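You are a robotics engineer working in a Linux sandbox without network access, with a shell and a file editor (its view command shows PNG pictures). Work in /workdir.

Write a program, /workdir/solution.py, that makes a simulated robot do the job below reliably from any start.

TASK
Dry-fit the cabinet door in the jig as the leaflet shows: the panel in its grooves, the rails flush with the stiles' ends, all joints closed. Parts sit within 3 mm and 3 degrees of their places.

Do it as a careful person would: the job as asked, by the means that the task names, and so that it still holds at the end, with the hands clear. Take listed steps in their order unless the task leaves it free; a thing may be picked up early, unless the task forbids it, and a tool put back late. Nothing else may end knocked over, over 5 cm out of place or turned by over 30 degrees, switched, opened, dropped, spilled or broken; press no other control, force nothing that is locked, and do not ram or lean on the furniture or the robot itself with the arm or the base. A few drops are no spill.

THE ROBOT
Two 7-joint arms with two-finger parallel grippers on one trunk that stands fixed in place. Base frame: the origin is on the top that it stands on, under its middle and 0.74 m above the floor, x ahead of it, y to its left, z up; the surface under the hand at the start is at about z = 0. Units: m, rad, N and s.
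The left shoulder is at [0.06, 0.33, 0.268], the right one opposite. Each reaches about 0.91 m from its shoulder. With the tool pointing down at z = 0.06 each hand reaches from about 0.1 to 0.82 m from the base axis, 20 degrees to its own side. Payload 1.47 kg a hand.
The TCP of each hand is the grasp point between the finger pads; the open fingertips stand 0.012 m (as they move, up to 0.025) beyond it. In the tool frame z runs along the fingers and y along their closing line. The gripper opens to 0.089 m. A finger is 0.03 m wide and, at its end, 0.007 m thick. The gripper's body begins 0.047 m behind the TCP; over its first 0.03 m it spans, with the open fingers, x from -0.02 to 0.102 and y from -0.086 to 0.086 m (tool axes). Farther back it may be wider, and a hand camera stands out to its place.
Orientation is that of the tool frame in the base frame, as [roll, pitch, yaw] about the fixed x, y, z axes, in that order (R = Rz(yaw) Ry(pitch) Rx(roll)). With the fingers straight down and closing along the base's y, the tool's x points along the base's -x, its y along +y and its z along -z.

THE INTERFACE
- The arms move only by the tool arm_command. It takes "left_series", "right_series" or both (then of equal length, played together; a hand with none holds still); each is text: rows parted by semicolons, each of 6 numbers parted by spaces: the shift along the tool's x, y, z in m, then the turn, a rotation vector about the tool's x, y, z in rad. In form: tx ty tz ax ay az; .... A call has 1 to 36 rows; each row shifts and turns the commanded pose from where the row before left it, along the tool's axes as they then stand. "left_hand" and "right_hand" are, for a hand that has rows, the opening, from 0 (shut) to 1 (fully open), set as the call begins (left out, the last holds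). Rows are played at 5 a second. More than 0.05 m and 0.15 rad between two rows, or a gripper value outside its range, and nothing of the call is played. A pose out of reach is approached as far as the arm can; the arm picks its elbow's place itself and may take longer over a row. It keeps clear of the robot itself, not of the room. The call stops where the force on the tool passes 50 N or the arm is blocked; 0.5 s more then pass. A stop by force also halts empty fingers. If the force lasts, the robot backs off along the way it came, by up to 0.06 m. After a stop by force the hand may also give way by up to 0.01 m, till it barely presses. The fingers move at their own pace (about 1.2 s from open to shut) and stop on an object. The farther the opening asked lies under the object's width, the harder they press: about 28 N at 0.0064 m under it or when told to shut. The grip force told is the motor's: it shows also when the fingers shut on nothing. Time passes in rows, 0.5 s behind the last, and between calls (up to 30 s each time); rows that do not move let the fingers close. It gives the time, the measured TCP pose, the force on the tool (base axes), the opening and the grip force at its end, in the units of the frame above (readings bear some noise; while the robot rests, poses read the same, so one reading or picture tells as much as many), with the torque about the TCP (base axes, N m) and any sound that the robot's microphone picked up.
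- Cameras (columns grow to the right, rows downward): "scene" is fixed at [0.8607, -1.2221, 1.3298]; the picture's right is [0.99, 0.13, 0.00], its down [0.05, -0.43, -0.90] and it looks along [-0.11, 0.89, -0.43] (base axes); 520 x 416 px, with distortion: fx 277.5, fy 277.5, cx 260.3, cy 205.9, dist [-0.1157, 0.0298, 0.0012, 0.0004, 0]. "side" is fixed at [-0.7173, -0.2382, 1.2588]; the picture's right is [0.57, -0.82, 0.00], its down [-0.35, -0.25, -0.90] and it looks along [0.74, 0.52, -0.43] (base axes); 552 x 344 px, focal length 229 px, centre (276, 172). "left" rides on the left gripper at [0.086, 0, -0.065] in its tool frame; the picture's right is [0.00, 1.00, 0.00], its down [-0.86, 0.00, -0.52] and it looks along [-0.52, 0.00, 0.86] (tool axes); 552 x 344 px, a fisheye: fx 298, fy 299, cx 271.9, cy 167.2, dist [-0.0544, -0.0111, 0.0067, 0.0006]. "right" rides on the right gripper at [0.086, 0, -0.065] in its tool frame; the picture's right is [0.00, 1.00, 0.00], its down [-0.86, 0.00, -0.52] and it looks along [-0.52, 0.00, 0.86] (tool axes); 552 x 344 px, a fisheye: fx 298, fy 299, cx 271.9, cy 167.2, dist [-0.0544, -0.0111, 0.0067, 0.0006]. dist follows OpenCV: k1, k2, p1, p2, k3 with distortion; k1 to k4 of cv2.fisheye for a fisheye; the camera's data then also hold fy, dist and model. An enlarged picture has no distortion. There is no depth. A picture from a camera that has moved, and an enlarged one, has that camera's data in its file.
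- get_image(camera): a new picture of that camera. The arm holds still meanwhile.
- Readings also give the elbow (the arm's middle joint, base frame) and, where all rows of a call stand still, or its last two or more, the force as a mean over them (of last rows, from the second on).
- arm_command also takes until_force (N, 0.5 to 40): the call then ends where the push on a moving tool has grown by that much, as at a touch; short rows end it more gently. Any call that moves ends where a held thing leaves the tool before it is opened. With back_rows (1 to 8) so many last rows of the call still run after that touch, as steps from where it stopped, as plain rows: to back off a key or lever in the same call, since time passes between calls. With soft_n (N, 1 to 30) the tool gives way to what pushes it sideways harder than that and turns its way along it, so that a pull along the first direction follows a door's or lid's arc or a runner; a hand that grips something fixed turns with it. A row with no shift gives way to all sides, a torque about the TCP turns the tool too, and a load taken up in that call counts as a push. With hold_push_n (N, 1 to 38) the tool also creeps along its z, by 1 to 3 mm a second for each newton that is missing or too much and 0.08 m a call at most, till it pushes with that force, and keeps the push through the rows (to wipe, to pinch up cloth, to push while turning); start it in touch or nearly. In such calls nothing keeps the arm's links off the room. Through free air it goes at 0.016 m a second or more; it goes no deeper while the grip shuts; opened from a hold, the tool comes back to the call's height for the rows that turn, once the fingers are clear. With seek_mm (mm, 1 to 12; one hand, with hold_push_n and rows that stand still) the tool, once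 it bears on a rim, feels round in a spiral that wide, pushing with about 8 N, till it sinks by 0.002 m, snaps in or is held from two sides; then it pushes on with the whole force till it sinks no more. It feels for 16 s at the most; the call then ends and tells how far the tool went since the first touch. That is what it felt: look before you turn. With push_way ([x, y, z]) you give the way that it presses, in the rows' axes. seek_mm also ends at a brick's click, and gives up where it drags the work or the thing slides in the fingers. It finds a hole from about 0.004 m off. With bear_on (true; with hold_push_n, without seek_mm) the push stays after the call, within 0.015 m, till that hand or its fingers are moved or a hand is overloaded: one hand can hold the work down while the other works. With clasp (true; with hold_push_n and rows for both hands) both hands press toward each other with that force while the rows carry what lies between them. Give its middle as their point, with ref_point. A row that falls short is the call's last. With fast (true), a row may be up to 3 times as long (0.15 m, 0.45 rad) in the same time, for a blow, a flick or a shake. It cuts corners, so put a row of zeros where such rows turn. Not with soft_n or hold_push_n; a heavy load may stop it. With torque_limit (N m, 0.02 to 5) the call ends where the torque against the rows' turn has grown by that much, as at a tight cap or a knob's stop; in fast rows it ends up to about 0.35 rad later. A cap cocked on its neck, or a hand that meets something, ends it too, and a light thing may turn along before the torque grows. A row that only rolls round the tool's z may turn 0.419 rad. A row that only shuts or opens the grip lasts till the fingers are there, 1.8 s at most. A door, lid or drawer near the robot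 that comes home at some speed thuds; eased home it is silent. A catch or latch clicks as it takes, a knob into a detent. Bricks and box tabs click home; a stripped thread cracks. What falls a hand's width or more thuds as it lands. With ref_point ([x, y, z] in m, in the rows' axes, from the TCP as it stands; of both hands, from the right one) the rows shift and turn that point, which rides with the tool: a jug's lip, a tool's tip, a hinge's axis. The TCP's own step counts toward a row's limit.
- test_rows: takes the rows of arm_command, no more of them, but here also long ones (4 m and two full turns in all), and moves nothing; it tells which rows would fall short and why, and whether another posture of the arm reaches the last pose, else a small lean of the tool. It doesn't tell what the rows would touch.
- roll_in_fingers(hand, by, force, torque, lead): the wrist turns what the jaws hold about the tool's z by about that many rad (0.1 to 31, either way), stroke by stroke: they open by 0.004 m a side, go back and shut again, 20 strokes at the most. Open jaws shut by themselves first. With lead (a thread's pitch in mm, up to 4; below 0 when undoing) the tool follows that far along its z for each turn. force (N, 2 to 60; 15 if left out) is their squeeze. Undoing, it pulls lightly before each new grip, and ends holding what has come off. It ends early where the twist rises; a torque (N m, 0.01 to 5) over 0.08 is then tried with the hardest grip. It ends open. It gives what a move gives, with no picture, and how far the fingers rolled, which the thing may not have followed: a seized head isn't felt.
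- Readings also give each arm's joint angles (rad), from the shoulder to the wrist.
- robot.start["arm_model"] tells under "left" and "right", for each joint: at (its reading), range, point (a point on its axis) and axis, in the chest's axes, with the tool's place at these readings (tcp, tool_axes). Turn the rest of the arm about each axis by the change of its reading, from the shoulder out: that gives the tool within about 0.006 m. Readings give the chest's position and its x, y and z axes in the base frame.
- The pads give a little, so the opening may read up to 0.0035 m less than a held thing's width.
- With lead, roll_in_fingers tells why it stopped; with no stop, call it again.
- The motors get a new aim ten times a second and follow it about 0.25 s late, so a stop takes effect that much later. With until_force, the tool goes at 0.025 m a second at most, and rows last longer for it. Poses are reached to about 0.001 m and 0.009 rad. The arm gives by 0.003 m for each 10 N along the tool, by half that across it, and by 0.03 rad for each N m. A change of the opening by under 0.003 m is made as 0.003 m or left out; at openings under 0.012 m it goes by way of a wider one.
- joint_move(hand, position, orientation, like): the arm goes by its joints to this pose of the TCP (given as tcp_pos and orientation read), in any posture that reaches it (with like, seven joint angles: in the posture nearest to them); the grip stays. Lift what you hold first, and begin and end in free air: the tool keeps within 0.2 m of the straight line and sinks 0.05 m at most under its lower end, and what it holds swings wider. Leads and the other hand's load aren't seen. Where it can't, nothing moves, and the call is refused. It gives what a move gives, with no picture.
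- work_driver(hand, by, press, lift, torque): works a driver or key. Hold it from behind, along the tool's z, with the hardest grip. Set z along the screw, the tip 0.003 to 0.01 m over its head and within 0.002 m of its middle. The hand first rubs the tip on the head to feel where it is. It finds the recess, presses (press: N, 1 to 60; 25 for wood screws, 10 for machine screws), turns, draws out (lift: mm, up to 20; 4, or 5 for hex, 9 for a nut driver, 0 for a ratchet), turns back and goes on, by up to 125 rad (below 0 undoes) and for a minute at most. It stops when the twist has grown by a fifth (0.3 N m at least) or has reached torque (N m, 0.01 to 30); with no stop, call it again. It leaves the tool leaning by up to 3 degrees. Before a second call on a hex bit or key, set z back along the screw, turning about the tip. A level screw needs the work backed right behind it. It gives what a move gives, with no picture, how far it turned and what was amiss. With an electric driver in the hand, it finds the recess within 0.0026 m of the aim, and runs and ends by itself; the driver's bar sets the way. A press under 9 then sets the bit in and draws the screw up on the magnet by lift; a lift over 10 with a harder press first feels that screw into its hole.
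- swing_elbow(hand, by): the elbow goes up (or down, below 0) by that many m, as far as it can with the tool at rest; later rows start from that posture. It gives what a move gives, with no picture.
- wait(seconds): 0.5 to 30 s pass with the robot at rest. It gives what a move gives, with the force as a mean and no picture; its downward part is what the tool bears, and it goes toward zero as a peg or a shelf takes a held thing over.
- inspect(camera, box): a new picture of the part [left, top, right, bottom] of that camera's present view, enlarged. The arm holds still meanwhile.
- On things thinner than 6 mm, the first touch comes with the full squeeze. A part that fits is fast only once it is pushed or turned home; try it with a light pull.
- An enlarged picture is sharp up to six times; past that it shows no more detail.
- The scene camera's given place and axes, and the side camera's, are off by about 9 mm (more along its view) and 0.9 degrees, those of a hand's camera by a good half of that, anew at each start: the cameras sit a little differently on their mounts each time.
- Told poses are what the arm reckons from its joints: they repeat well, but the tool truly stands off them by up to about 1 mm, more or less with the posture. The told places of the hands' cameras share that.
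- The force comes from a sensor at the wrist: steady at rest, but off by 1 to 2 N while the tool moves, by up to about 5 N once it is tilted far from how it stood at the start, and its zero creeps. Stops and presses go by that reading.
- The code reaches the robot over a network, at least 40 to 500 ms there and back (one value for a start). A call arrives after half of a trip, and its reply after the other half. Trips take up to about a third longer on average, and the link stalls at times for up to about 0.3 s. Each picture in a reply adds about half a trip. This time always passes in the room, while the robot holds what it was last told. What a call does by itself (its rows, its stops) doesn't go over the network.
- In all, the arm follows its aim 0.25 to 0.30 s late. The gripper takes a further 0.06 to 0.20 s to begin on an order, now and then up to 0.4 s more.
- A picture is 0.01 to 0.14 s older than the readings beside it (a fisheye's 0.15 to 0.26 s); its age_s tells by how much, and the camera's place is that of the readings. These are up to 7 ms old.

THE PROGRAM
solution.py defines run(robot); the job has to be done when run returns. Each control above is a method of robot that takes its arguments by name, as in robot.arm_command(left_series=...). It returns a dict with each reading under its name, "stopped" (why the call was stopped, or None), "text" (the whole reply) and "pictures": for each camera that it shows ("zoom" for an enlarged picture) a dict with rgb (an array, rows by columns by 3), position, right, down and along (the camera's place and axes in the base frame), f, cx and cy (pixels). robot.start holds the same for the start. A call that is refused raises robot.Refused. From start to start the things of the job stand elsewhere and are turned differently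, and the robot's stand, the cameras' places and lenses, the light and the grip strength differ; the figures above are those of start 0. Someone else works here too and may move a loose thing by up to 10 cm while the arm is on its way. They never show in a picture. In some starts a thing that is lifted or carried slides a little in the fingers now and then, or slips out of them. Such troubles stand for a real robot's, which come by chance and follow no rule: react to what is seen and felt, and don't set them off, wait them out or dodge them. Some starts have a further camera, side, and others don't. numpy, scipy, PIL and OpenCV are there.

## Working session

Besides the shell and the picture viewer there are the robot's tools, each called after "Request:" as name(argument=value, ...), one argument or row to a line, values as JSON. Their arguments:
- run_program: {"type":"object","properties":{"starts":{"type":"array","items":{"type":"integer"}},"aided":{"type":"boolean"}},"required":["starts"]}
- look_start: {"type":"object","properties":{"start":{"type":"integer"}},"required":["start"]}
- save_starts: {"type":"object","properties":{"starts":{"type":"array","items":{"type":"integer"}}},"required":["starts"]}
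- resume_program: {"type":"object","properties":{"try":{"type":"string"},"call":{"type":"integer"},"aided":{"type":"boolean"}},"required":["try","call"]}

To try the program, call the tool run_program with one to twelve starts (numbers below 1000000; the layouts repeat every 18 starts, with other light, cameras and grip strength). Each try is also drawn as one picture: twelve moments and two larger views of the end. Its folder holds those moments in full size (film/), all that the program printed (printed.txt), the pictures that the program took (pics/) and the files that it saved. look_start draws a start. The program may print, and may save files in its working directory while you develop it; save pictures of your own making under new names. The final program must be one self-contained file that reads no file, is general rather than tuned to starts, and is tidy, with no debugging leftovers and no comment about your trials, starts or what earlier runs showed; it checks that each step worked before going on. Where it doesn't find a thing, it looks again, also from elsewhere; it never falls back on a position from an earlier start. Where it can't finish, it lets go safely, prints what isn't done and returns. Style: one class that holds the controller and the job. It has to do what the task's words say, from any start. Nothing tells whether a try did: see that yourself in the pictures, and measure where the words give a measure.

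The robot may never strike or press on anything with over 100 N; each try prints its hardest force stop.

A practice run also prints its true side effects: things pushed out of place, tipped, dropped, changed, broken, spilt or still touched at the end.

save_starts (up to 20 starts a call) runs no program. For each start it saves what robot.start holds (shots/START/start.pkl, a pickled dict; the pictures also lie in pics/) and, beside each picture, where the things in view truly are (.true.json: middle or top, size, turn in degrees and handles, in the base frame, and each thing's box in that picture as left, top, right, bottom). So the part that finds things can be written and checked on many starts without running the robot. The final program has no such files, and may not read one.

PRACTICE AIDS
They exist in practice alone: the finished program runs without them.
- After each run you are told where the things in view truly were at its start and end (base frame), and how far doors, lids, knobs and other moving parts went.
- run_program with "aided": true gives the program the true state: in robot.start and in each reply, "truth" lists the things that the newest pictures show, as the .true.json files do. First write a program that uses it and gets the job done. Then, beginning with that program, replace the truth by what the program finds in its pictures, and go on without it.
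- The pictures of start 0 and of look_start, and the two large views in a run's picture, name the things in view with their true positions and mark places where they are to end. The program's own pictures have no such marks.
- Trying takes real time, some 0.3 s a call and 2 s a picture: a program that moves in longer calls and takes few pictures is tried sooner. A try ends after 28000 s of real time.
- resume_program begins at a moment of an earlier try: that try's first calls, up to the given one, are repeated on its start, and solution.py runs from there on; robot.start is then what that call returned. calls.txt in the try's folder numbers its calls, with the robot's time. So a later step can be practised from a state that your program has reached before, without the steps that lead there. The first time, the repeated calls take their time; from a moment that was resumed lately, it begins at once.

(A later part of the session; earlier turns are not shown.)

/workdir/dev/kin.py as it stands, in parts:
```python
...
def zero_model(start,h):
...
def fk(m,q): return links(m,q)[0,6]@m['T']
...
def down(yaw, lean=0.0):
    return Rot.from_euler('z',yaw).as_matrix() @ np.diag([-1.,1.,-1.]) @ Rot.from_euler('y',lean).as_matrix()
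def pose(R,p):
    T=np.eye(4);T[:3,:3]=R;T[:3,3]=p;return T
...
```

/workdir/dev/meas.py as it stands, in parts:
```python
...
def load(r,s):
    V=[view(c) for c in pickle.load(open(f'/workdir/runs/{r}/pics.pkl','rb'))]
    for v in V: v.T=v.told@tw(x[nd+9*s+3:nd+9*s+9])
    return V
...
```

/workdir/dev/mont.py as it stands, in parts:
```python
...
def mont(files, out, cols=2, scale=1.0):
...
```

```bash
cd /workdir/dev; cat vis.py fitjig.py meas.py base0.py mont.py
```

```text
import sys; sys.path.insert(0,'/workdir/dev')
from kin import *
from mont import mont
from types import SimpleNamespace as NS
from scipy.spatial import ConvexHull
from scipy.optimize import least_squares
np.set_printoptions(precision=4,suppress=True,linewidth=170)
def prism(outline,axis,lo,hi):
    o=np.array(outline,float); return np.array([np.insert(o,axis,v,axis=1) for v in (lo,hi)])/1000
def block(x0,x1,y0,y1,z0,z1): return prism([(x0,y0),(x1,y0),(x1,y1),(x0,y1)],2,z0,z1)
def model(prisms,step=0.004,counts=None):
    planes=[np.unique(ConvexHull(p.reshape(-1,3)).equations.round(7),axis=0) for p in prisms]
    E=[]
    for p in prisms:
        E+=list(zip(p[0],p[1]))+[e for ring in p for e in zip(ring,np.roll(ring,1,0))]
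    counts=counts or [max(1,int(round(np.linalg.norm(b-a)/step))) for a,b in E]
    P=np.concatenate([a+(b-a)*((np.arange(n)+.5)/n)[:,None] for (a,b),n in zip(E,counts)])
    D=np.concatenate([np.tile((b-a)/np.linalg.norm(b-a),(n,1)) for (a,b),n in zip(E,counts)])
    return NS(planes=planes,P=P,D=D,counts=counts,eid=np.repeat(np.arange(len(E)),counts))
def inside(m,X,grow=0):
    return np.any([(X@p[:,:3].T+p[:,3]).max(-1)<grow for p in m.planes],0)
def sharp(m):
    u=np.cross(m.D,[.53,.61,.59]); u/=np.linalg.norm(u,axis=1)[:,None]; v=np.cross(m.D,u); a=np.arange(72)*np.pi/36+.01
    f=inside(m,m.P[:,None]+2e-4*(u[:,None]*np.cos(a)[:,None]+v[:,None]*np.sin(a)[:,None])).mean(1)
    return (np.abs(f-.5)>.03)&(f<.97),f
def hidden(m,eye,X,shrink=2e-4):
    out=np.zeros(len(X),bool)
    for p in m.planes:
        a=p[:,:3]@eye+p[:,3]+shrink; d=(X-eye)@p[:,:3].T; t=-a/np.where(np.abs(d)<1e-12,1e-12,d)
        out|=np.where(d<0,t,0).max(1)<np.where(d>=0,t,1).min(1).clip(max=1)
    return out
def ap(T,X): return X@T[:3,:3].T+T[:3,3]
def inv(T): return pose(T[:3,:3].T,-T[:3,:3].T@T[:3,3])
def tw(x): return pose(Rot.from_rotvec(x[3:]).as_matrix(),x[:3])
def view(c):
    R=Rot.from_matrix(np.c_[c['right'],c['down'],c['along']]).as_matrix()
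    return NS(told=pose(R,c['position']),T=pose(R,c['position']),f=c['f'],c=np.array([c['cx'],c['cy']])-.5,rgb=c['rgb'],log=cv2.GaussianBlur(np.log(c['rgb'].astype(np.float32)+20),(0,0),.7),tool=c.get('tool'))
def px(v,X,T=None):
    Y=ap(inv(v.T if T is None else T),X); return v.c+v.f*Y[...,:2]/Y[...,2:]
def peaks(v,uv,t,reach):
    n=np.c_[-t[:,1],t[:,0]]; s=np.arange(-reach-2,reach+3.)
    G=(uv[:,None,None]+s[:,None,None]*n[:,None,None]+np.array([-2.,-1,0,1,2])[:,None]*t[:,None,None]).astype(np.float32).reshape(len(uv),-1,2)
    I=cv2.remap(v.log,G,None,cv2.INTER_LINEAR,borderMode=cv2.BORDER_REPLICATE).reshape(len(uv),len(s),5,3).mean(2)
    g=np.linalg.norm(I[:,2:]-I[:,:-2],axis=2)/2
    a,b,c=g[:,:-2],g[:,1:-1],g[:,2:]; ok=(b>=a)&(b>c)
    return n,s[2:-2]+np.where(ok,.5*(a-c)/np.minimum(a-2*b+c,-1e-9),0),np.where(ok,b,0)
def match(v,m,T,keep,reach,others=()):
    X=ap(T,m.P); uv=px(v,X)
    ok=keep&(uv.min(1)>6)&(uv.max(1)<545)&~hidden(m,ap(inv(T),v.T[:3,3]),m.P)
    for mo,To in others: ok&=~hidden(mo,ap(inv(To),v.T[:3,3]),ap(inv(To),X))
    i=np.flatnonzero(ok)
    if not len(i): return i,np.zeros((0,2)),np.zeros(0),np.zeros(0)
    t=px(v,X[i]+1e-3*m.D[i]@T[:3,:3].T)-uv[i]; t/=np.linalg.norm(t,axis=1)[:,None]
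    n,s,g=peaks(v,uv[i],t,reach); w=np.minimum(g/.06,1)*(g>.012)*np.exp(-.5*(s/(.6*reach))**2); k=w.argmax(1); r=np.arange(len(i))
    return i,n,(uv[i]*n).sum(1)+s[r,k],np.minimum(g[r,k]/.06,1)*(w[r,k]>0)
def draw(v,items,scale=2):
    im=cv2.resize(v.rgb[:,:,::-1],None,fx=scale,fy=scale,interpolation=cv2.INTER_CUBIC)
    for m,T in items:
        ok=sharp(m)[0]&~hidden(m,ap(inv(T),v.T[:3,3]),m.P)
        for p in (px(v,ap(T,m.P[ok]))+.5)*scale-.5:
            if np.abs(p).max()<5000: cv2.circle(im,(int(p[0]*16),int(p[1]*16)),12,(255,0,0),-1,cv2.LINE_AA,4)
    return im
def jig(d,counts=None):
    hx,hy,t,bx,by,bz,c0,c1,ci,co,cz,cw,ch,p0,p1,py,pz,pw,ph=d
    S=[block(-hx,hx,-hy,hy,0,t),block(-bx,bx,-by,by,t,bz)]
    for a in (1,-1):
        S.append(prism([(a*p0,bz),(a*p1,bz),(a*p1,pz),(a*(p0+pw),pz),(a*p0,pz-ph)],1,-py,py))
        for b in (1,-1): S.append(prism([(b*ci,bz),(b*co,bz),(b*co,cz),(b*(ci+cw),cz),(b*ci,cz-ch)],0,a*c0,a*c1))
    return model(S,counts=counts)
from vis import *
names='hx,hy,t,bx,by,bz,c0,c1,ci,co,cz,cw,ch,p0,p1,py,pz,pw,ph'.split(',')
d0=np.array([145,70,3,145,50,20,50,110,10,40,50,3,5,120.8,145,19,110,4,8.])
sets=[('004_start0',[0,1,2,5,6],(0.466,0.02,-102)),('008_start0',[0,1,2,3],(0.466,0.02,-102)),('008_start6',[0,1,2,3],(0.446,0.035,142)),('008_start14',[0,1,2,3],(0.455,0.03,117))]
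V=[[view(c) for i,c in enumerate(pickle.load(open(f'/workdir/runs/{r}/pics.pkl','rb'))) if i in k] for r,k,_ in sets]
V=[V[0]+V[1]]+V[2:]; sets=sets[1:]
x=np.r_[d0/1000,np.concatenate([np.r_[p[0],p[1],np.radians(p[2]),np.zeros(6)] for _,_,p in sets]),np.zeros(3*sum(map(len,V))),0]
x0=x.copy(); counts=jig(d0).counts; nd=len(d0)
def unpack(x):
    out=[];k=nd+9*len(V)
    for s,vs in enumerate(V):
        y=x[nd+9*s:nd+9*s+9]; T=tw(np.r_[y[0],y[1],0,0,0,y[2]])
        for v in vs:
            C=v.told@tw(y[3:]); C[:3,3]+=x[k:k+3]; k+=3; out.append((v,T,C))
    return out
for reach,free in ((16,0),(12,0),(8,0),(8,1),(6,1),(4,1),(3,1),(2,1),(2,1)):
    m=jig(x[:nd]*1000,counts); keep=sharp(m)[0]; M=[]
    for v,T,C in unpack(x): v.T=C; M.append(match(v,m,T,keep,reach))
    B=np.array([(jig(x[:nd]*1000+e*.01,counts).P-m.P)*1e5 for e in np.eye(nd)]); xd=x[:nd].copy()
    def res(x):
        P=m.P+np.tensordot(x[:nd]-xd,B,1)
        return np.concatenate([(((px(v,ap(T,P[i]),C)))*n).sum(1)*w-s*w for (v,T,C),(i,n,s,w) in zip(unpack(x),M)])
    sig=np.r_[np.full(nd,.003 if free else 1e-5),np.full(9*len(V),.01),np.full(len(x)-nd-9*len(V),2e-4 if reach<7 else 2e-5)]
    for it in range(4):
        r=res(x); J=np.array([(res(x+e*1e-6)-r)*1e6 for e in np.eye(len(x))]).T; w=1/(1+(r/(reach/4))**2)
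        x=x-np.linalg.solve(J.T@(J*w[:,None])+np.diag(sig**-2),J.T@(w*r)+(x-x0)/sig**2)
    print(reach,np.median(np.abs(r)))
print({n:round(float(v*1000),2) for n,v in zip(names,x)}); y=x[nd:nd+9*len(V)].reshape(-1,9); print(y,np.degrees(y[:,2])); print((x[nd+9*len(V):-1].reshape(-1,3)*1000).round(1).T)
pickle.dump((x,nd),open('/tmp/jigfit.pkl','wb'))
m=jig(x[:nd]*1000); U=unpack(x)
mont([draw(U[k][0],[(m,U[k][1])],1.5) for k in (1,2,10,15)],'/workdir/view/c.png',2,1)
from vis import *
x,nd=pickle.load(open('/tmp/jigfit.pkl','rb'))
def load(r,s):
    V=[view(c) for c in pickle.load(open(f'/workdir/runs/{r}/pics.pkl','rb'))]
    for v in V: v.T=v.told@tw(x[nd+9*s+3:nd+9*s+9])
    return V
def ray(v,u,w):
    d=v.T[:3,:3]@np.r_[(np.array([u,w])-v.c)/v.f,1]; return v.T[:3,3],d/np.linalg.norm(d)
from tri import tri
V={0:load('008_start0',0),6:load('008_start6',1),14:load('008_start14',2),'c':load('004_start0',0)}
if __name__=='__main__':
    T={0:[(281,417),(331,441),(385,325)],6:[(270,417),(320,440),(374,323)],14:[(272,421),(322,445),(374,328)]}
    for s in T: print(s,'tip',tri([ray(V[s][8+i],*uv) for i,uv in enumerate(T[s])]))
    print('base6',tri([ray(V[6][8+i],*uv) for i,uv in enumerate([(285,223),(246,193),(227,287)])]))
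    # ortho mosaics of bench
    ims=[]
    gx,gy=np.meshgrid(np.arange(.2,.75,.001),np.arange(.45,-.6,-.001),indexing='ij')
    for s in (0,6,14):
        X=np.stack([gx,gy,0*gx],-1); S=[]
        for v in V[s][:8]:
            uv=px(v,X).astype(np.float32); S.append(cv2.remap(v.rgb[:,:,::-1].astype(np.float32),uv,None,1,borderValue=(np.nan,)*3))
        ims.append(np.nan_to_num(np.nanmedian(S,0)).astype(np.uint8).transpose(1,0,2))
    mont(ims,'/workdir/view/c.png',3,1)
import numpy as np, cv2, pickle
from scipy.spatial.transform import Rotation as Rot
def down(yaw, lean=0.0):
    return Rot.from_euler('z',yaw).as_matrix() @ np.diag([-1.,1.,-1.]) @ Rot.from_euler('y',lean).as_matrix()
class B:
    def __init__(s, robot):
        s.r=robot; s.last=robot.start
    def pose(s,h):
        return np.array(s.last[h+'_tcp_pos']), Rot.from_euler('xyz',s.last[h+'_orientation']).as_matrix()
    def rows(s,h,p,R,step=0.03,turn=0.12):
        p0,R0=s.pose(h)
        rv=Rot.from_matrix(R0.T@R).as_rotvec()
        n=int(max(1,np.ceil(np.linalg.norm(p-p0)/step),np.ceil(np.linalg.norm(rv)/turn)))
        out=[]
        for i in range(n):
            Ri=R0@Rot.from_rotvec(rv*i/n).as_matrix()
            out.append(np.r_[Ri.T@(p-p0)/n, rv/n])
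        return out
    def move(s,h,p,R=None,grip=None,step=0.03,**kw):
        p=np.array(p,float)
        if R is None: R=s.pose(h)[1]
        rows=s.rows(h,p,R,step)
        for i in range(0,len(rows),36):
            a={h+'_series':';'.join(' '.join('%.6f'%v for v in r) for r in rows[i:i+36])}
            if grip is not None: a[h+'_hand']=grip
            s.last=s.r.arm_command(**a,**kw)
        q,Q=s.pose(h)
        print(h,'t',s.last['time_s'],'err',np.round((q-p)*1e3,1),np.round(Rot.from_matrix(R.T@Q).as_rotvec(),4),s.last['stopped'],s.last[h+'_joint angles'],'F',s.last[h+'_contact_force'],'w',s.last[h+'_grip_width'],list(s.last['pictures']))
        return s.last
    def view(s,h,target,yaw,lean,dist,half,roll=0.0,grip=None,off=0.33):
        R=down(yaw,lean)@Rot.from_euler('x',roll).as_matrix()
        ray=R@np.array([-np.sin(off),0,np.cos(off)])
        p=np.array(target)-ray*dist-R@np.array([0.086,0,-0.065])
        s.move(h,p,R,grip=grip)
        s.last=s.r.wait(seconds=0.5)
        v=167.2+299*(off-0.543); a=298*np.arctan(half/dist)
        return s.snap(h,[272-a,max(0,v-a),272+a,v+a])
    def snap(s,h,box):
        r=s.r.inspect(camera=h,box=[int(x) for x in box])
        z=r['pictures']['zoom']; z['tool']=s.pose(h); z['hand']=h; z['joints']=s.last[h+'_joint angles']
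        if not hasattr(s,'pics'): s.pics=[]; print(list(r.keys()))
        s.pics.append(z); print(box,z['f'],z['cx'],z['cy'],r['text'])
    def fk(s,h,q):
        m=s.r.start['arm_model'][h]
        R=np.eye(3); t=np.array([0,0,0.268])
        for i in range(7):
            p=np.array(m['point'][i]); a=np.array(m['axis'][i]); a/=np.linalg.norm(a)
            Q=Rot.from_rotvec(a*(q[i]-m['at'][i])).as_matrix()
            t=t+R@(p-Q@p); R=R@Q
        return t+R@m['tcp'], R@np.array(m['tool_axes']).T
    def jm(s,h,q):
        p,R=s.fk(h,q)
        try:
            s.last=s.r.joint_move(hand=h,position=[float(x) for x in p],orientation=[float(x) for x in Rot.from_matrix(R).as_euler('xyz')],like=[float(x) for x in q])
            print('jm',np.round(q,2),'->',s.last[h+'_joint angles'],s.last['stopped'],s.last['time_s'],np.round(p,3))
            return s.last['stopped'] is None
        except s.r.Refused as e:
            print('refused',np.round(q,2),e); return False
import sys, cv2, numpy as np
def mont(files, out, cols=2, scale=1.0):
    ims=[cv2.imread(f) if isinstance(f,str) else f for f in files]
    ims=[cv2.resize(i,None,fx=scale,fy=scale,interpolation=cv2.INTER_CUBIC if scale>1 else cv2.INTER_AREA) if scale!=1 else i for i in ims]
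    h=max(i.shape[0] for i in ims); w=max(i.shape[1] for i in ims)
    rows=(len(ims)+cols-1)//cols
    M=np.zeros((rows*h,cols*w,3),np.uint8)
    for k,i in enumerate(ims):
        M[(k//cols)*h:(k//cols)*h+i.shape[0],(k%cols)*w:(k%cols)*w+i.shape[1]]=i
    cv2.imwrite(out,M)
if __name__=='__main__':
    mont(sys.argv[4:], sys.argv[1], int(sys.argv[2]), float(sys.argv[3]))
```

```bash
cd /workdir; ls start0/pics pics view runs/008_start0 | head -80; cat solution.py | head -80
```

```text
pics:

runs/008_start0:
calls.txt
film
film.png
pics
pics.pkl
printed.txt
solution.py

start0/pics:
000_left.json
000_left.png
000_right.json
000_right.png
000_scene.json
000_scene.png
000_side.json
000_side.png

view:
a.png
b.png
c.png
import numpy as np, cv2, pickle
from scipy.spatial.transform import Rotation as Rot
def zero_model(start,h):
    m=start['arm_model'][h]
    R=np.eye(3); t=np.array([0,0,0.268]); P=[];A=[]
    for i in range(7):
        p=np.array(m['point'][i]); a=np.array(m['axis'][i]); a/=np.linalg.norm(a)
        P.append(t+R@p);A.append(R@a)
        Q=Rot.from_rotvec(-a*m['at'][i]).as_matrix()
        t=t+R@(p-Q@p); R=R@Q
    T=np.eye(4); T[:3,:3]=Rot.from_matrix(R@np.array(m['tool_axes']).T).as_matrix(); T[:3,3]=t+R@m['tcp']
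    return dict(P=np.array(P),A=np.array(A),T=T,lim=np.array(m['range']))
def links(m,q):
    q=np.atleast_2d(q); T=np.tile(np.eye(4),(len(q),1,1)); out=[]
    for i in range(7):
        S=np.tile(np.eye(4),(len(q),1,1)); S[:,:3,:3]=Rot.from_rotvec(q[:,i,None]*m['A'][i]).as_matrix(); S[:,:3,3]=m['P'][i]-S[:,:3,:3]@m['P'][i]
        T=T@S; out.append(T)
    return np.stack(out,1)
def fk(m,q): return links(m,q)[0,6]@m['T']
def ik(m,T,q0,rest=None,it=80):
    q=np.array(q0,float)
    for k in range(it):
        L=links(m,q)[0]; E=L[6]@m['T']
        a=np.einsum('nij,nj->ni',L[:,:3,:3],m['A']); p=np.einsum('nij,nj->ni',L[:,:3,:3],m['P'])+L[:,:3,3]
        J=np.r_[np.cross(a,E[:3,3]-p).T,0.3*a.T]; e=np.r_[T[:3,3]-E[:3,3],0.3*Rot.from_matrix(T[:3,:3]@E[:3,:3].T).as_rotvec()]
        Ji=J.T@np.linalg.inv(J@J.T+1e-4*np.eye(6)); dq=Ji@e
        if rest is not None and k<it-15: dq+=(np.eye(7)-Ji@J)@(0.3*np.array([0,0,-q[2],0,0,0,0]))
        q=np.clip(q+dq*min(1,0.4/np.abs(dq).max()),m['lim'][:,0]+0.05,m['lim'][:,1]-0.05)
    return q,np.linalg.norm(e)
def down(yaw, lean=0.0):
    return Rot.from_euler('z',yaw).as_matrix() @ np.diag([-1.,1.,-1.]) @ Rot.from_euler('y',lean).as_matrix()
def pose(R,p):
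    T=np.eye(4);T[:3,:3]=R;T[:3,3]=p;return T
def look(eye,target,side,off=0.33):
    """tool pose with the camera at eye, ray to target, tool x toward side"""
    z=np.array(target,float)-eye; z/=np.linalg.norm(z); y=np.cross(z,side); y/=np.linalg.norm(y)
    R=np.c_[np.cross(y,z),y,z]@Rot.from_euler('y',off).as_matrix()
    return pose(R,np.array(eye)-R@[0.086,0,-0.065])
def run(robot):
    np.set_printoptions(precision=3,suppress=True,linewidth=170)
    m=zero_model(robot.start,'left'); S={'r':robot.start}; log=[]
    def q(): return np.array(S['r']['left_joint angles'])
    def rows(T,n,tag):
        q0=q(); T0=pose(Rot.from_euler('xyz',S['r']['left_orientation']).as_matrix(),S['r']['left_tcp_pos'])
        if T is None: T=T0
        rv=Rot.from_matrix(T0[:3,:3].T@T[:3,:3]).as_rotvec(); out=[]; qq=q0
        for i in range(n):
            Ri=T0[:3,:3]@Rot.from_rotvec(rv*i/n).as_matrix(); out.append(np.r_[Ri.T@(T[:3,3]-T0[:3,3])/n,rv/n])
            qq,_=ik(m,pose(T0[:3,:3]@Rot.from_rotvec(rv*(i+1)/n).as_matrix(),T0[:3,3]+(T[:3,3]-T0[:3,3])*(i+1)/n),qq,it=6)
        S['r']=robot.arm_command(left_series=';'.join(' '.join('%.6f'%v for v in r) for r in out))
        print(tag,n,q(),'dev from pinv',(q()-qq)[[0,2,4]],S['r']['left_elbow'],S['r']['stopped'] or ''); log.append((q0,T,n,q()))
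    def swing(by):
        try: S['r']=robot.swing_elbow(hand='left',by=by); print('swing',by,q(),S['r']['left_elbow'],S['r']['stopped'],S['r']['time_s'])
        except robot.Refused as e: print(e)
    def jm(qq):
        T=fk(m,qq); p,_=ik(m,T,q(),it=10)
        S['r']=robot.joint_move(hand='left',position=T[:3,3].tolist(),orientation=Rot.from_matrix(T[:3,:3]).as_euler('xyz').tolist(),like=list(map(float,qq)))
        print('jm',np.array(qq)[:3],'pinv',p[:3],'->',q(),S['r']['stopped'])
    jm([-1.9,-0.4,0.9,2.0,0.1,1.3,1.5])
    rows(None,5,'zero')
    jm([-2.1,-0.5,1.4,1.9,0.1,1.3,1.0])
    rows(None,5,'zero')
    jm([-2.4,-0.5,2.0,1.7,0.1,1.3,0.5])
    jm([-2.7,-0.5,2.6,1.5,0.1,1.3,0])
    rows(None,10,'zero')
    T=fk(m,q())
    for d,n in (([0,0,-.01],10),([0,0,0],10),([0,0,-.03],2),([0,0,0],2),([0,.15,0],10),([0,0,0],10),([0,-.1,0],10),([0,0,0],10),([0,0,.05],30),([0,0,0],30)):
        rows(pose(T[:3,:3],T[:3,3]+d),n,str(d))
    swing(-0.02); swing(-0.03); rows(None,10,'zero')
    rows(pose(T[:3,:3],T[:3,3]+[0,0,.02]),10,'up');rows(T,10,'back')
    swing(0.01); swing(0.003); swing(0.1)
    pickle.dump(log,open('log.pkl','wb'))
```

View /workdir/start0/pics/000_scene.png

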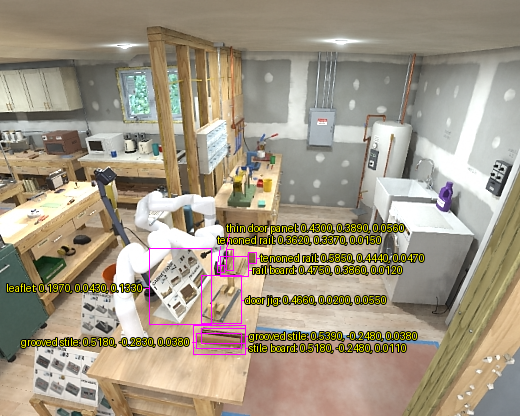

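```bash
cd /workdir; cat > dev/pk.py <<'E'
import sys,pickle; sys.path.insert(0,'/workdir/dev')
from mont import mont
out,cols,scale=sys.argv[1],int(sys.argv[2]),float(sys.argv[3]); ims=[]
for a in sys.argv[4:]:
    r,k=a.split(':'); P=pickle.load(open(f'/workdir/runs/{r}/pics.pkl','rb'))
    ims+=[P[int(i)]['rgb'][:,:,::-1].copy() for i in k.split(',')]
mont(ims,out,cols,scale)
E
python3 dev/pk.py view/a.png 3 1 004_start0:0,1,2,3,4,5,6,7,8; python3 dev/pk.py view/b.png 3 1 004_start0:9,10,11 008_start14:4,5,6 008_start3:4,6,8
```

```text
(no output)
```

View /workdir/view/a.png

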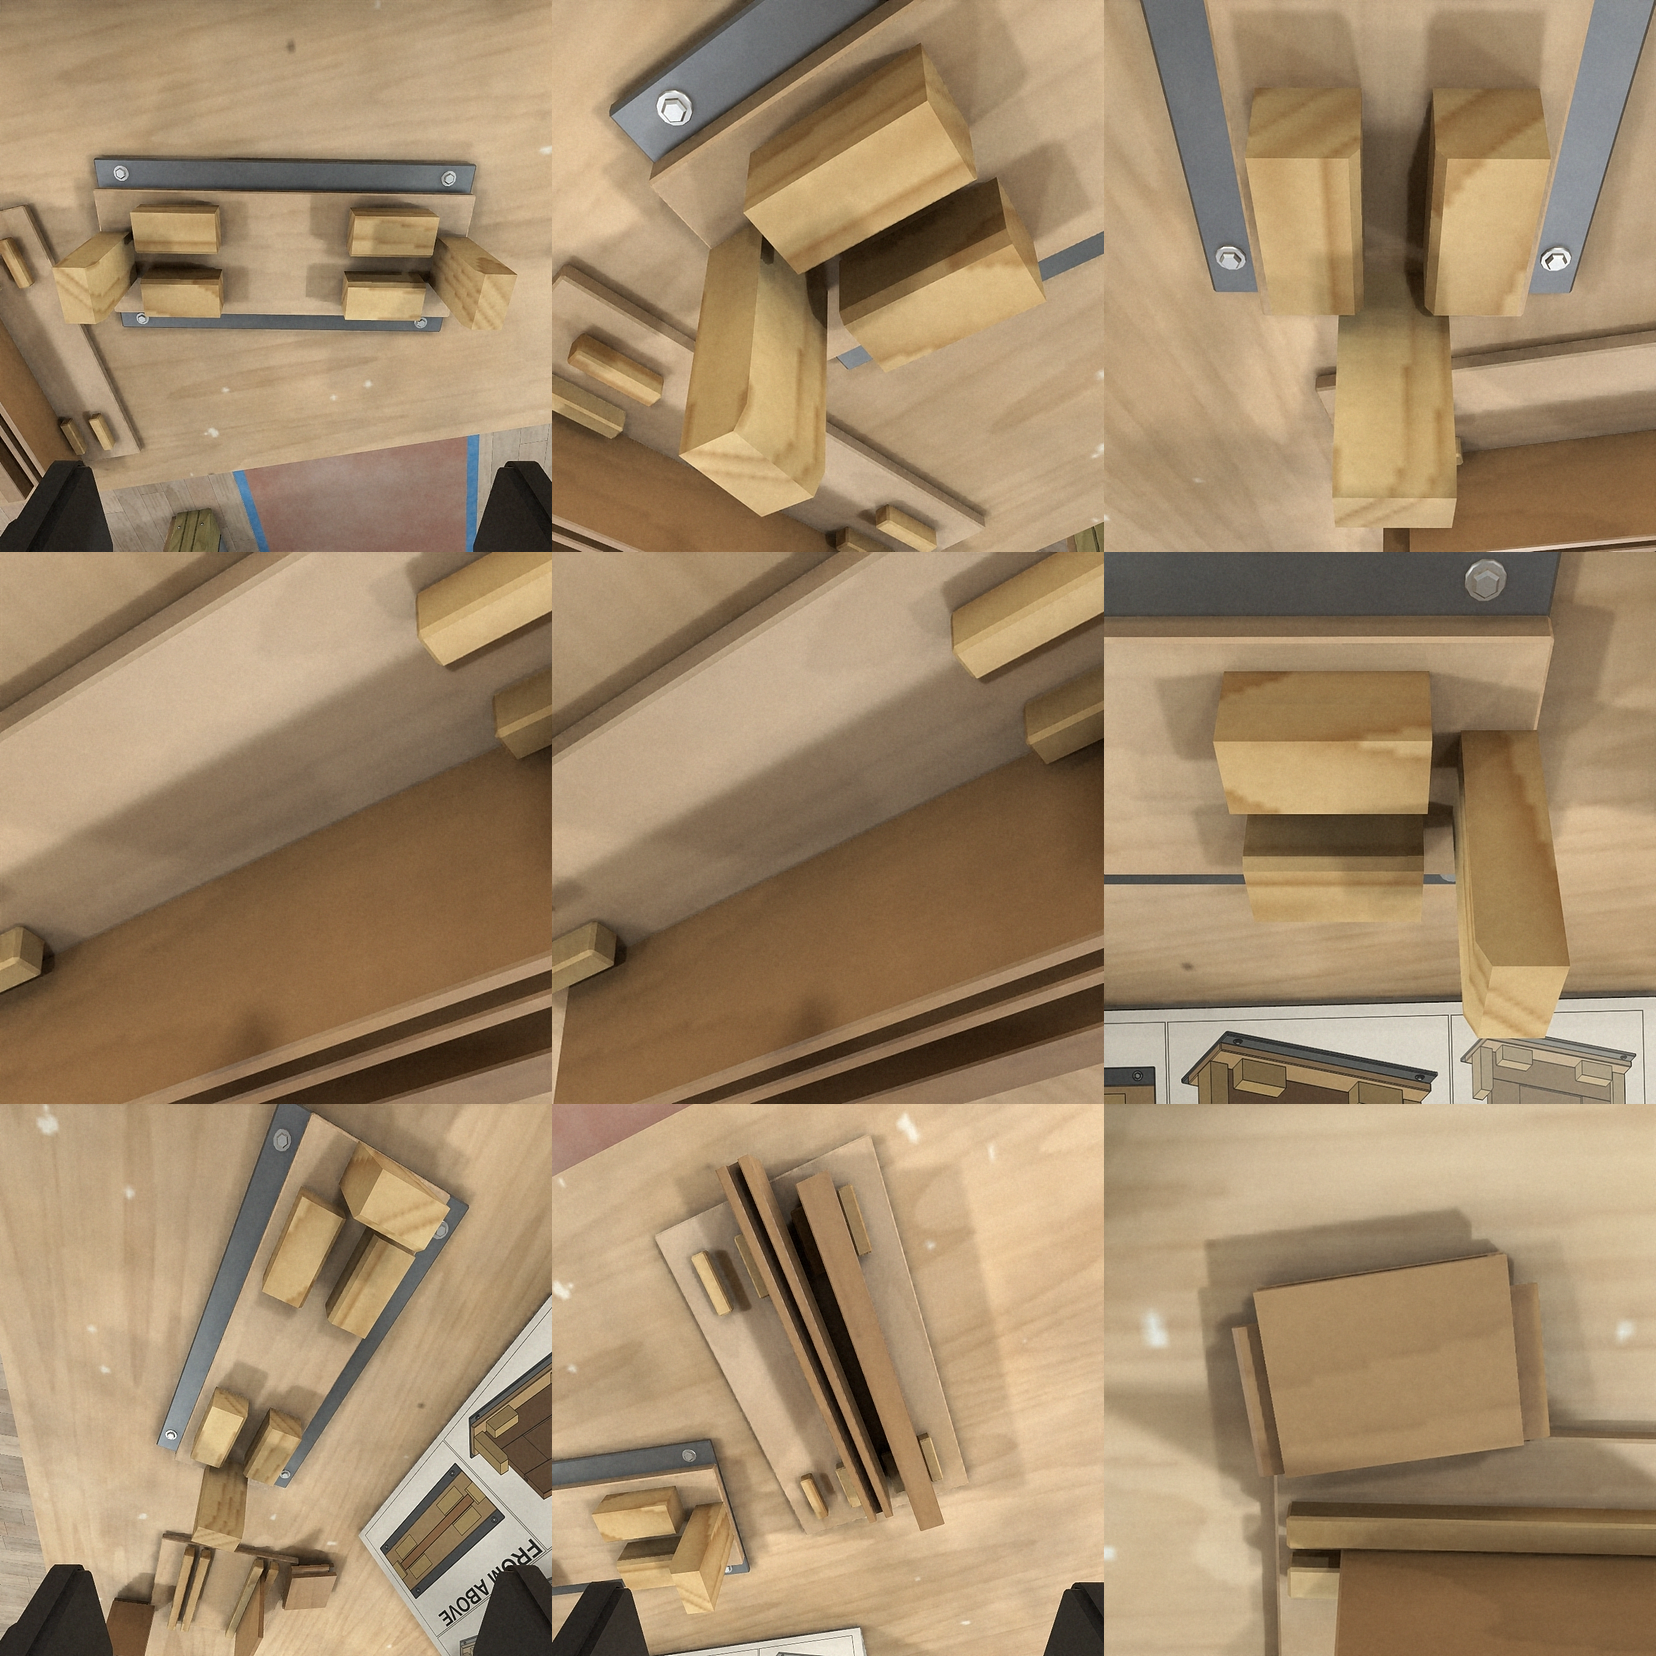

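View /workdir/view/b.png

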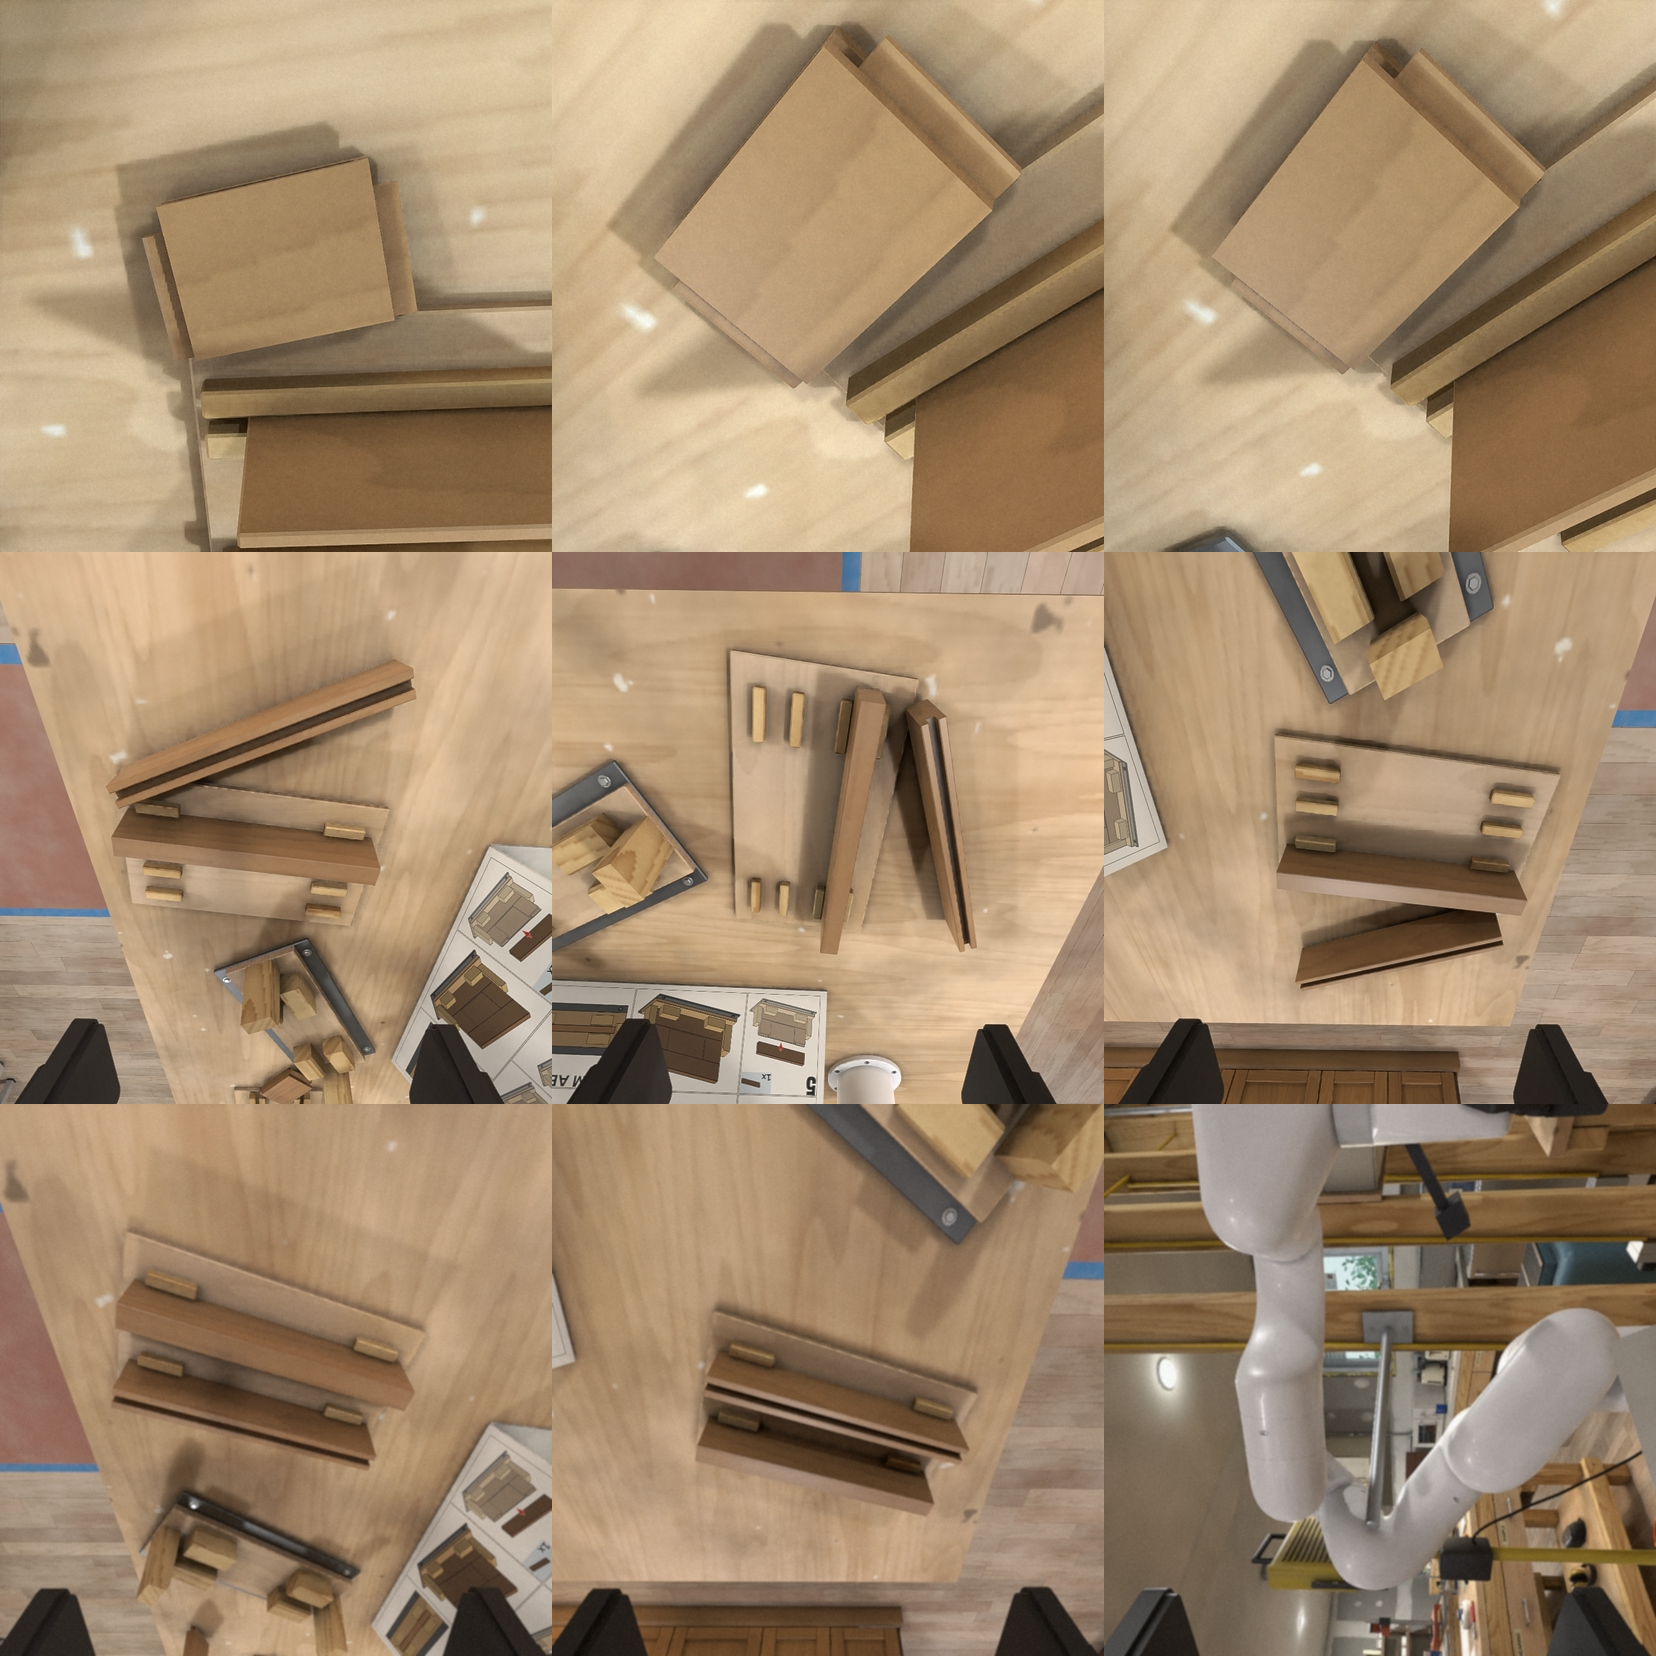

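```bash
cd /workdir
python3 - <<'E'
src=open('/workdir/dev/kin.py').read()
src+='''
def run(robot):
    np.set_printoptions(precision=3,suppress=True,linewidth=170)
    S={'r':robot.start}; log=[]; rng=np.random.default_rng(1)
    def q(h): return np.array(S['r'][h+'_joint angles'])
    def rows(h,T,mult=1):
        q0=q(h); T0=pose(Rot.from_euler('xyz',S['r'][h+'_orientation']).as_matrix(),S['r'][h+'_tcp_pos'])
        rv=Rot.from_matrix(T0[:3,:3].T@T[:3,:3]).as_rotvec(); out=[]
        n=min(36,mult*int(max(1,np.ceil(np.linalg.norm(rv)/.14),np.ceil(np.linalg.norm(T[:3,3]-T0[:3,3])/.04))))
        for i in range(n):
            Ri=T0[:3,:3]@Rot.from_rotvec(rv*i/n).as_matrix(); out.append(np.r_[Ri.T@(T[:3,3]-T0[:3,3])/n,rv/n])
        t=S['r']['time_s']
        S['r']=robot.arm_command(**{h+'_series':';'.join(' '.join('%.6f'%v for v in r) for r in out)})
        log.append((h,q0,T0,T,n,q(h),S['r']['time_s']-t,S['r']['stopped']))
        if S['r']['stopped']: print(S['r']['text'])
    def jm(h,qq):
        T=fk(zero_model(robot.start,h),qq)
        S['r']=robot.joint_move(hand=h,position=T[:3,3].tolist(),orientation=Rot.from_matrix(T[:3,:3]).as_euler('xyz').tolist(),like=list(map(float,qq)))
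    for qq in ([-1.9,-0.4,0.9,2.0,0.1,1.3,1.5],[-2.1,-0.5,1.4,1.9,0.1,1.3,1.0],[-2.4,-0.5,2.0,1.7,0.1,1.3,0.5]): jm('left',qq)
    for k in range(40):
        R=Rot.from_rotvec(rng.uniform(-.4,.4,3)*[1,1,0]).as_matrix()@down(np.pi+rng.uniform(-2.3,2.3)*(k>2)+(2.6,1.3,0,0)[min(k,3)]*-1)
        T0=Rot.from_euler('xyz',S['r']['right_orientation']).as_matrix()
        if k>2 and (np.linalg.norm(Rot.from_matrix(T0.T@R).as_rotvec())>1.5): continue
        rows('right',pose(R,rng.uniform([.42,-.5,.25],[.6,-.2,.4])),1+k%2)
    for k in range(14):
        R=Rot.from_rotvec(rng.uniform(-.15,.15,3)*[1,1,0]).as_matrix()@down(np.pi+rng.uniform(-.7,.7))
        rows('left',pose(R,rng.uniform([.52,.1,.2],[.62,.42,.28])),1+k%2)
    print(robot.test_rows(left_series='0 0 0.05 0 0 0;0.6 0 0 0 0 0')['text'])
    pickle.dump(log,open('log.pkl','wb'))
'''
open('/workdir/solution.py','w').write(src)
E
```

```text
(no output)
```

Request:
run_program(
  starts=[14],
)

```text
start 14: the program ran to its end; ended at 61 s after 32 calls; force stops 0; side effects: none; picture: runs/011_start14/film.png
truly, at the start (base frame, m): door jig middle [0.455, 0.03, 0.055], turned 117.0 degrees; grooved stile middle [0.518, -0.375, 0.033], turned 19.0 degrees; tenoned rail middle [0.373, 0.409, 0.047], turned -56.0 degrees; tenoned rail middle [0.475, 0.237, 0.015], turned 140.0 degrees; thin door panel middle [0.445, 0.36, 0.056], turned 90.0 degrees; grooved stile middle [0.524, -0.279, 0.038], turned 173.0 degrees; leaflet middle [0.186, -0.047, 0.133], turned 86.0 degrees
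truly, at the end (base frame, m): door jig middle [0.455, 0.03, 0.055], turned 117.0 degrees; grooved stile middle [0.518, -0.375, 0.033], turned 19.0 degrees; tenoned rail middle [0.373, 0.409, 0.047], turned -56.0 degrees; tenoned rail middle [0.475, 0.237, 0.015], turned 140.0 degrees; thin door panel middle [0.445, 0.36, 0.056], turned 90.0 degrees; grooved stile middle [0.524, -0.279, 0.038], turned 173.0 degrees; rail board middle [0.49, 0.36, 0.012], turned 90.0 degrees; stile board middle [0.528, -0.244, 0.011], turned 83.0 degrees
left hand would fall short: row 2 (row 2: the arm is stretched; short by 0.481 m and 0.0 rad; no clear posture reaches the last pose from here)
```

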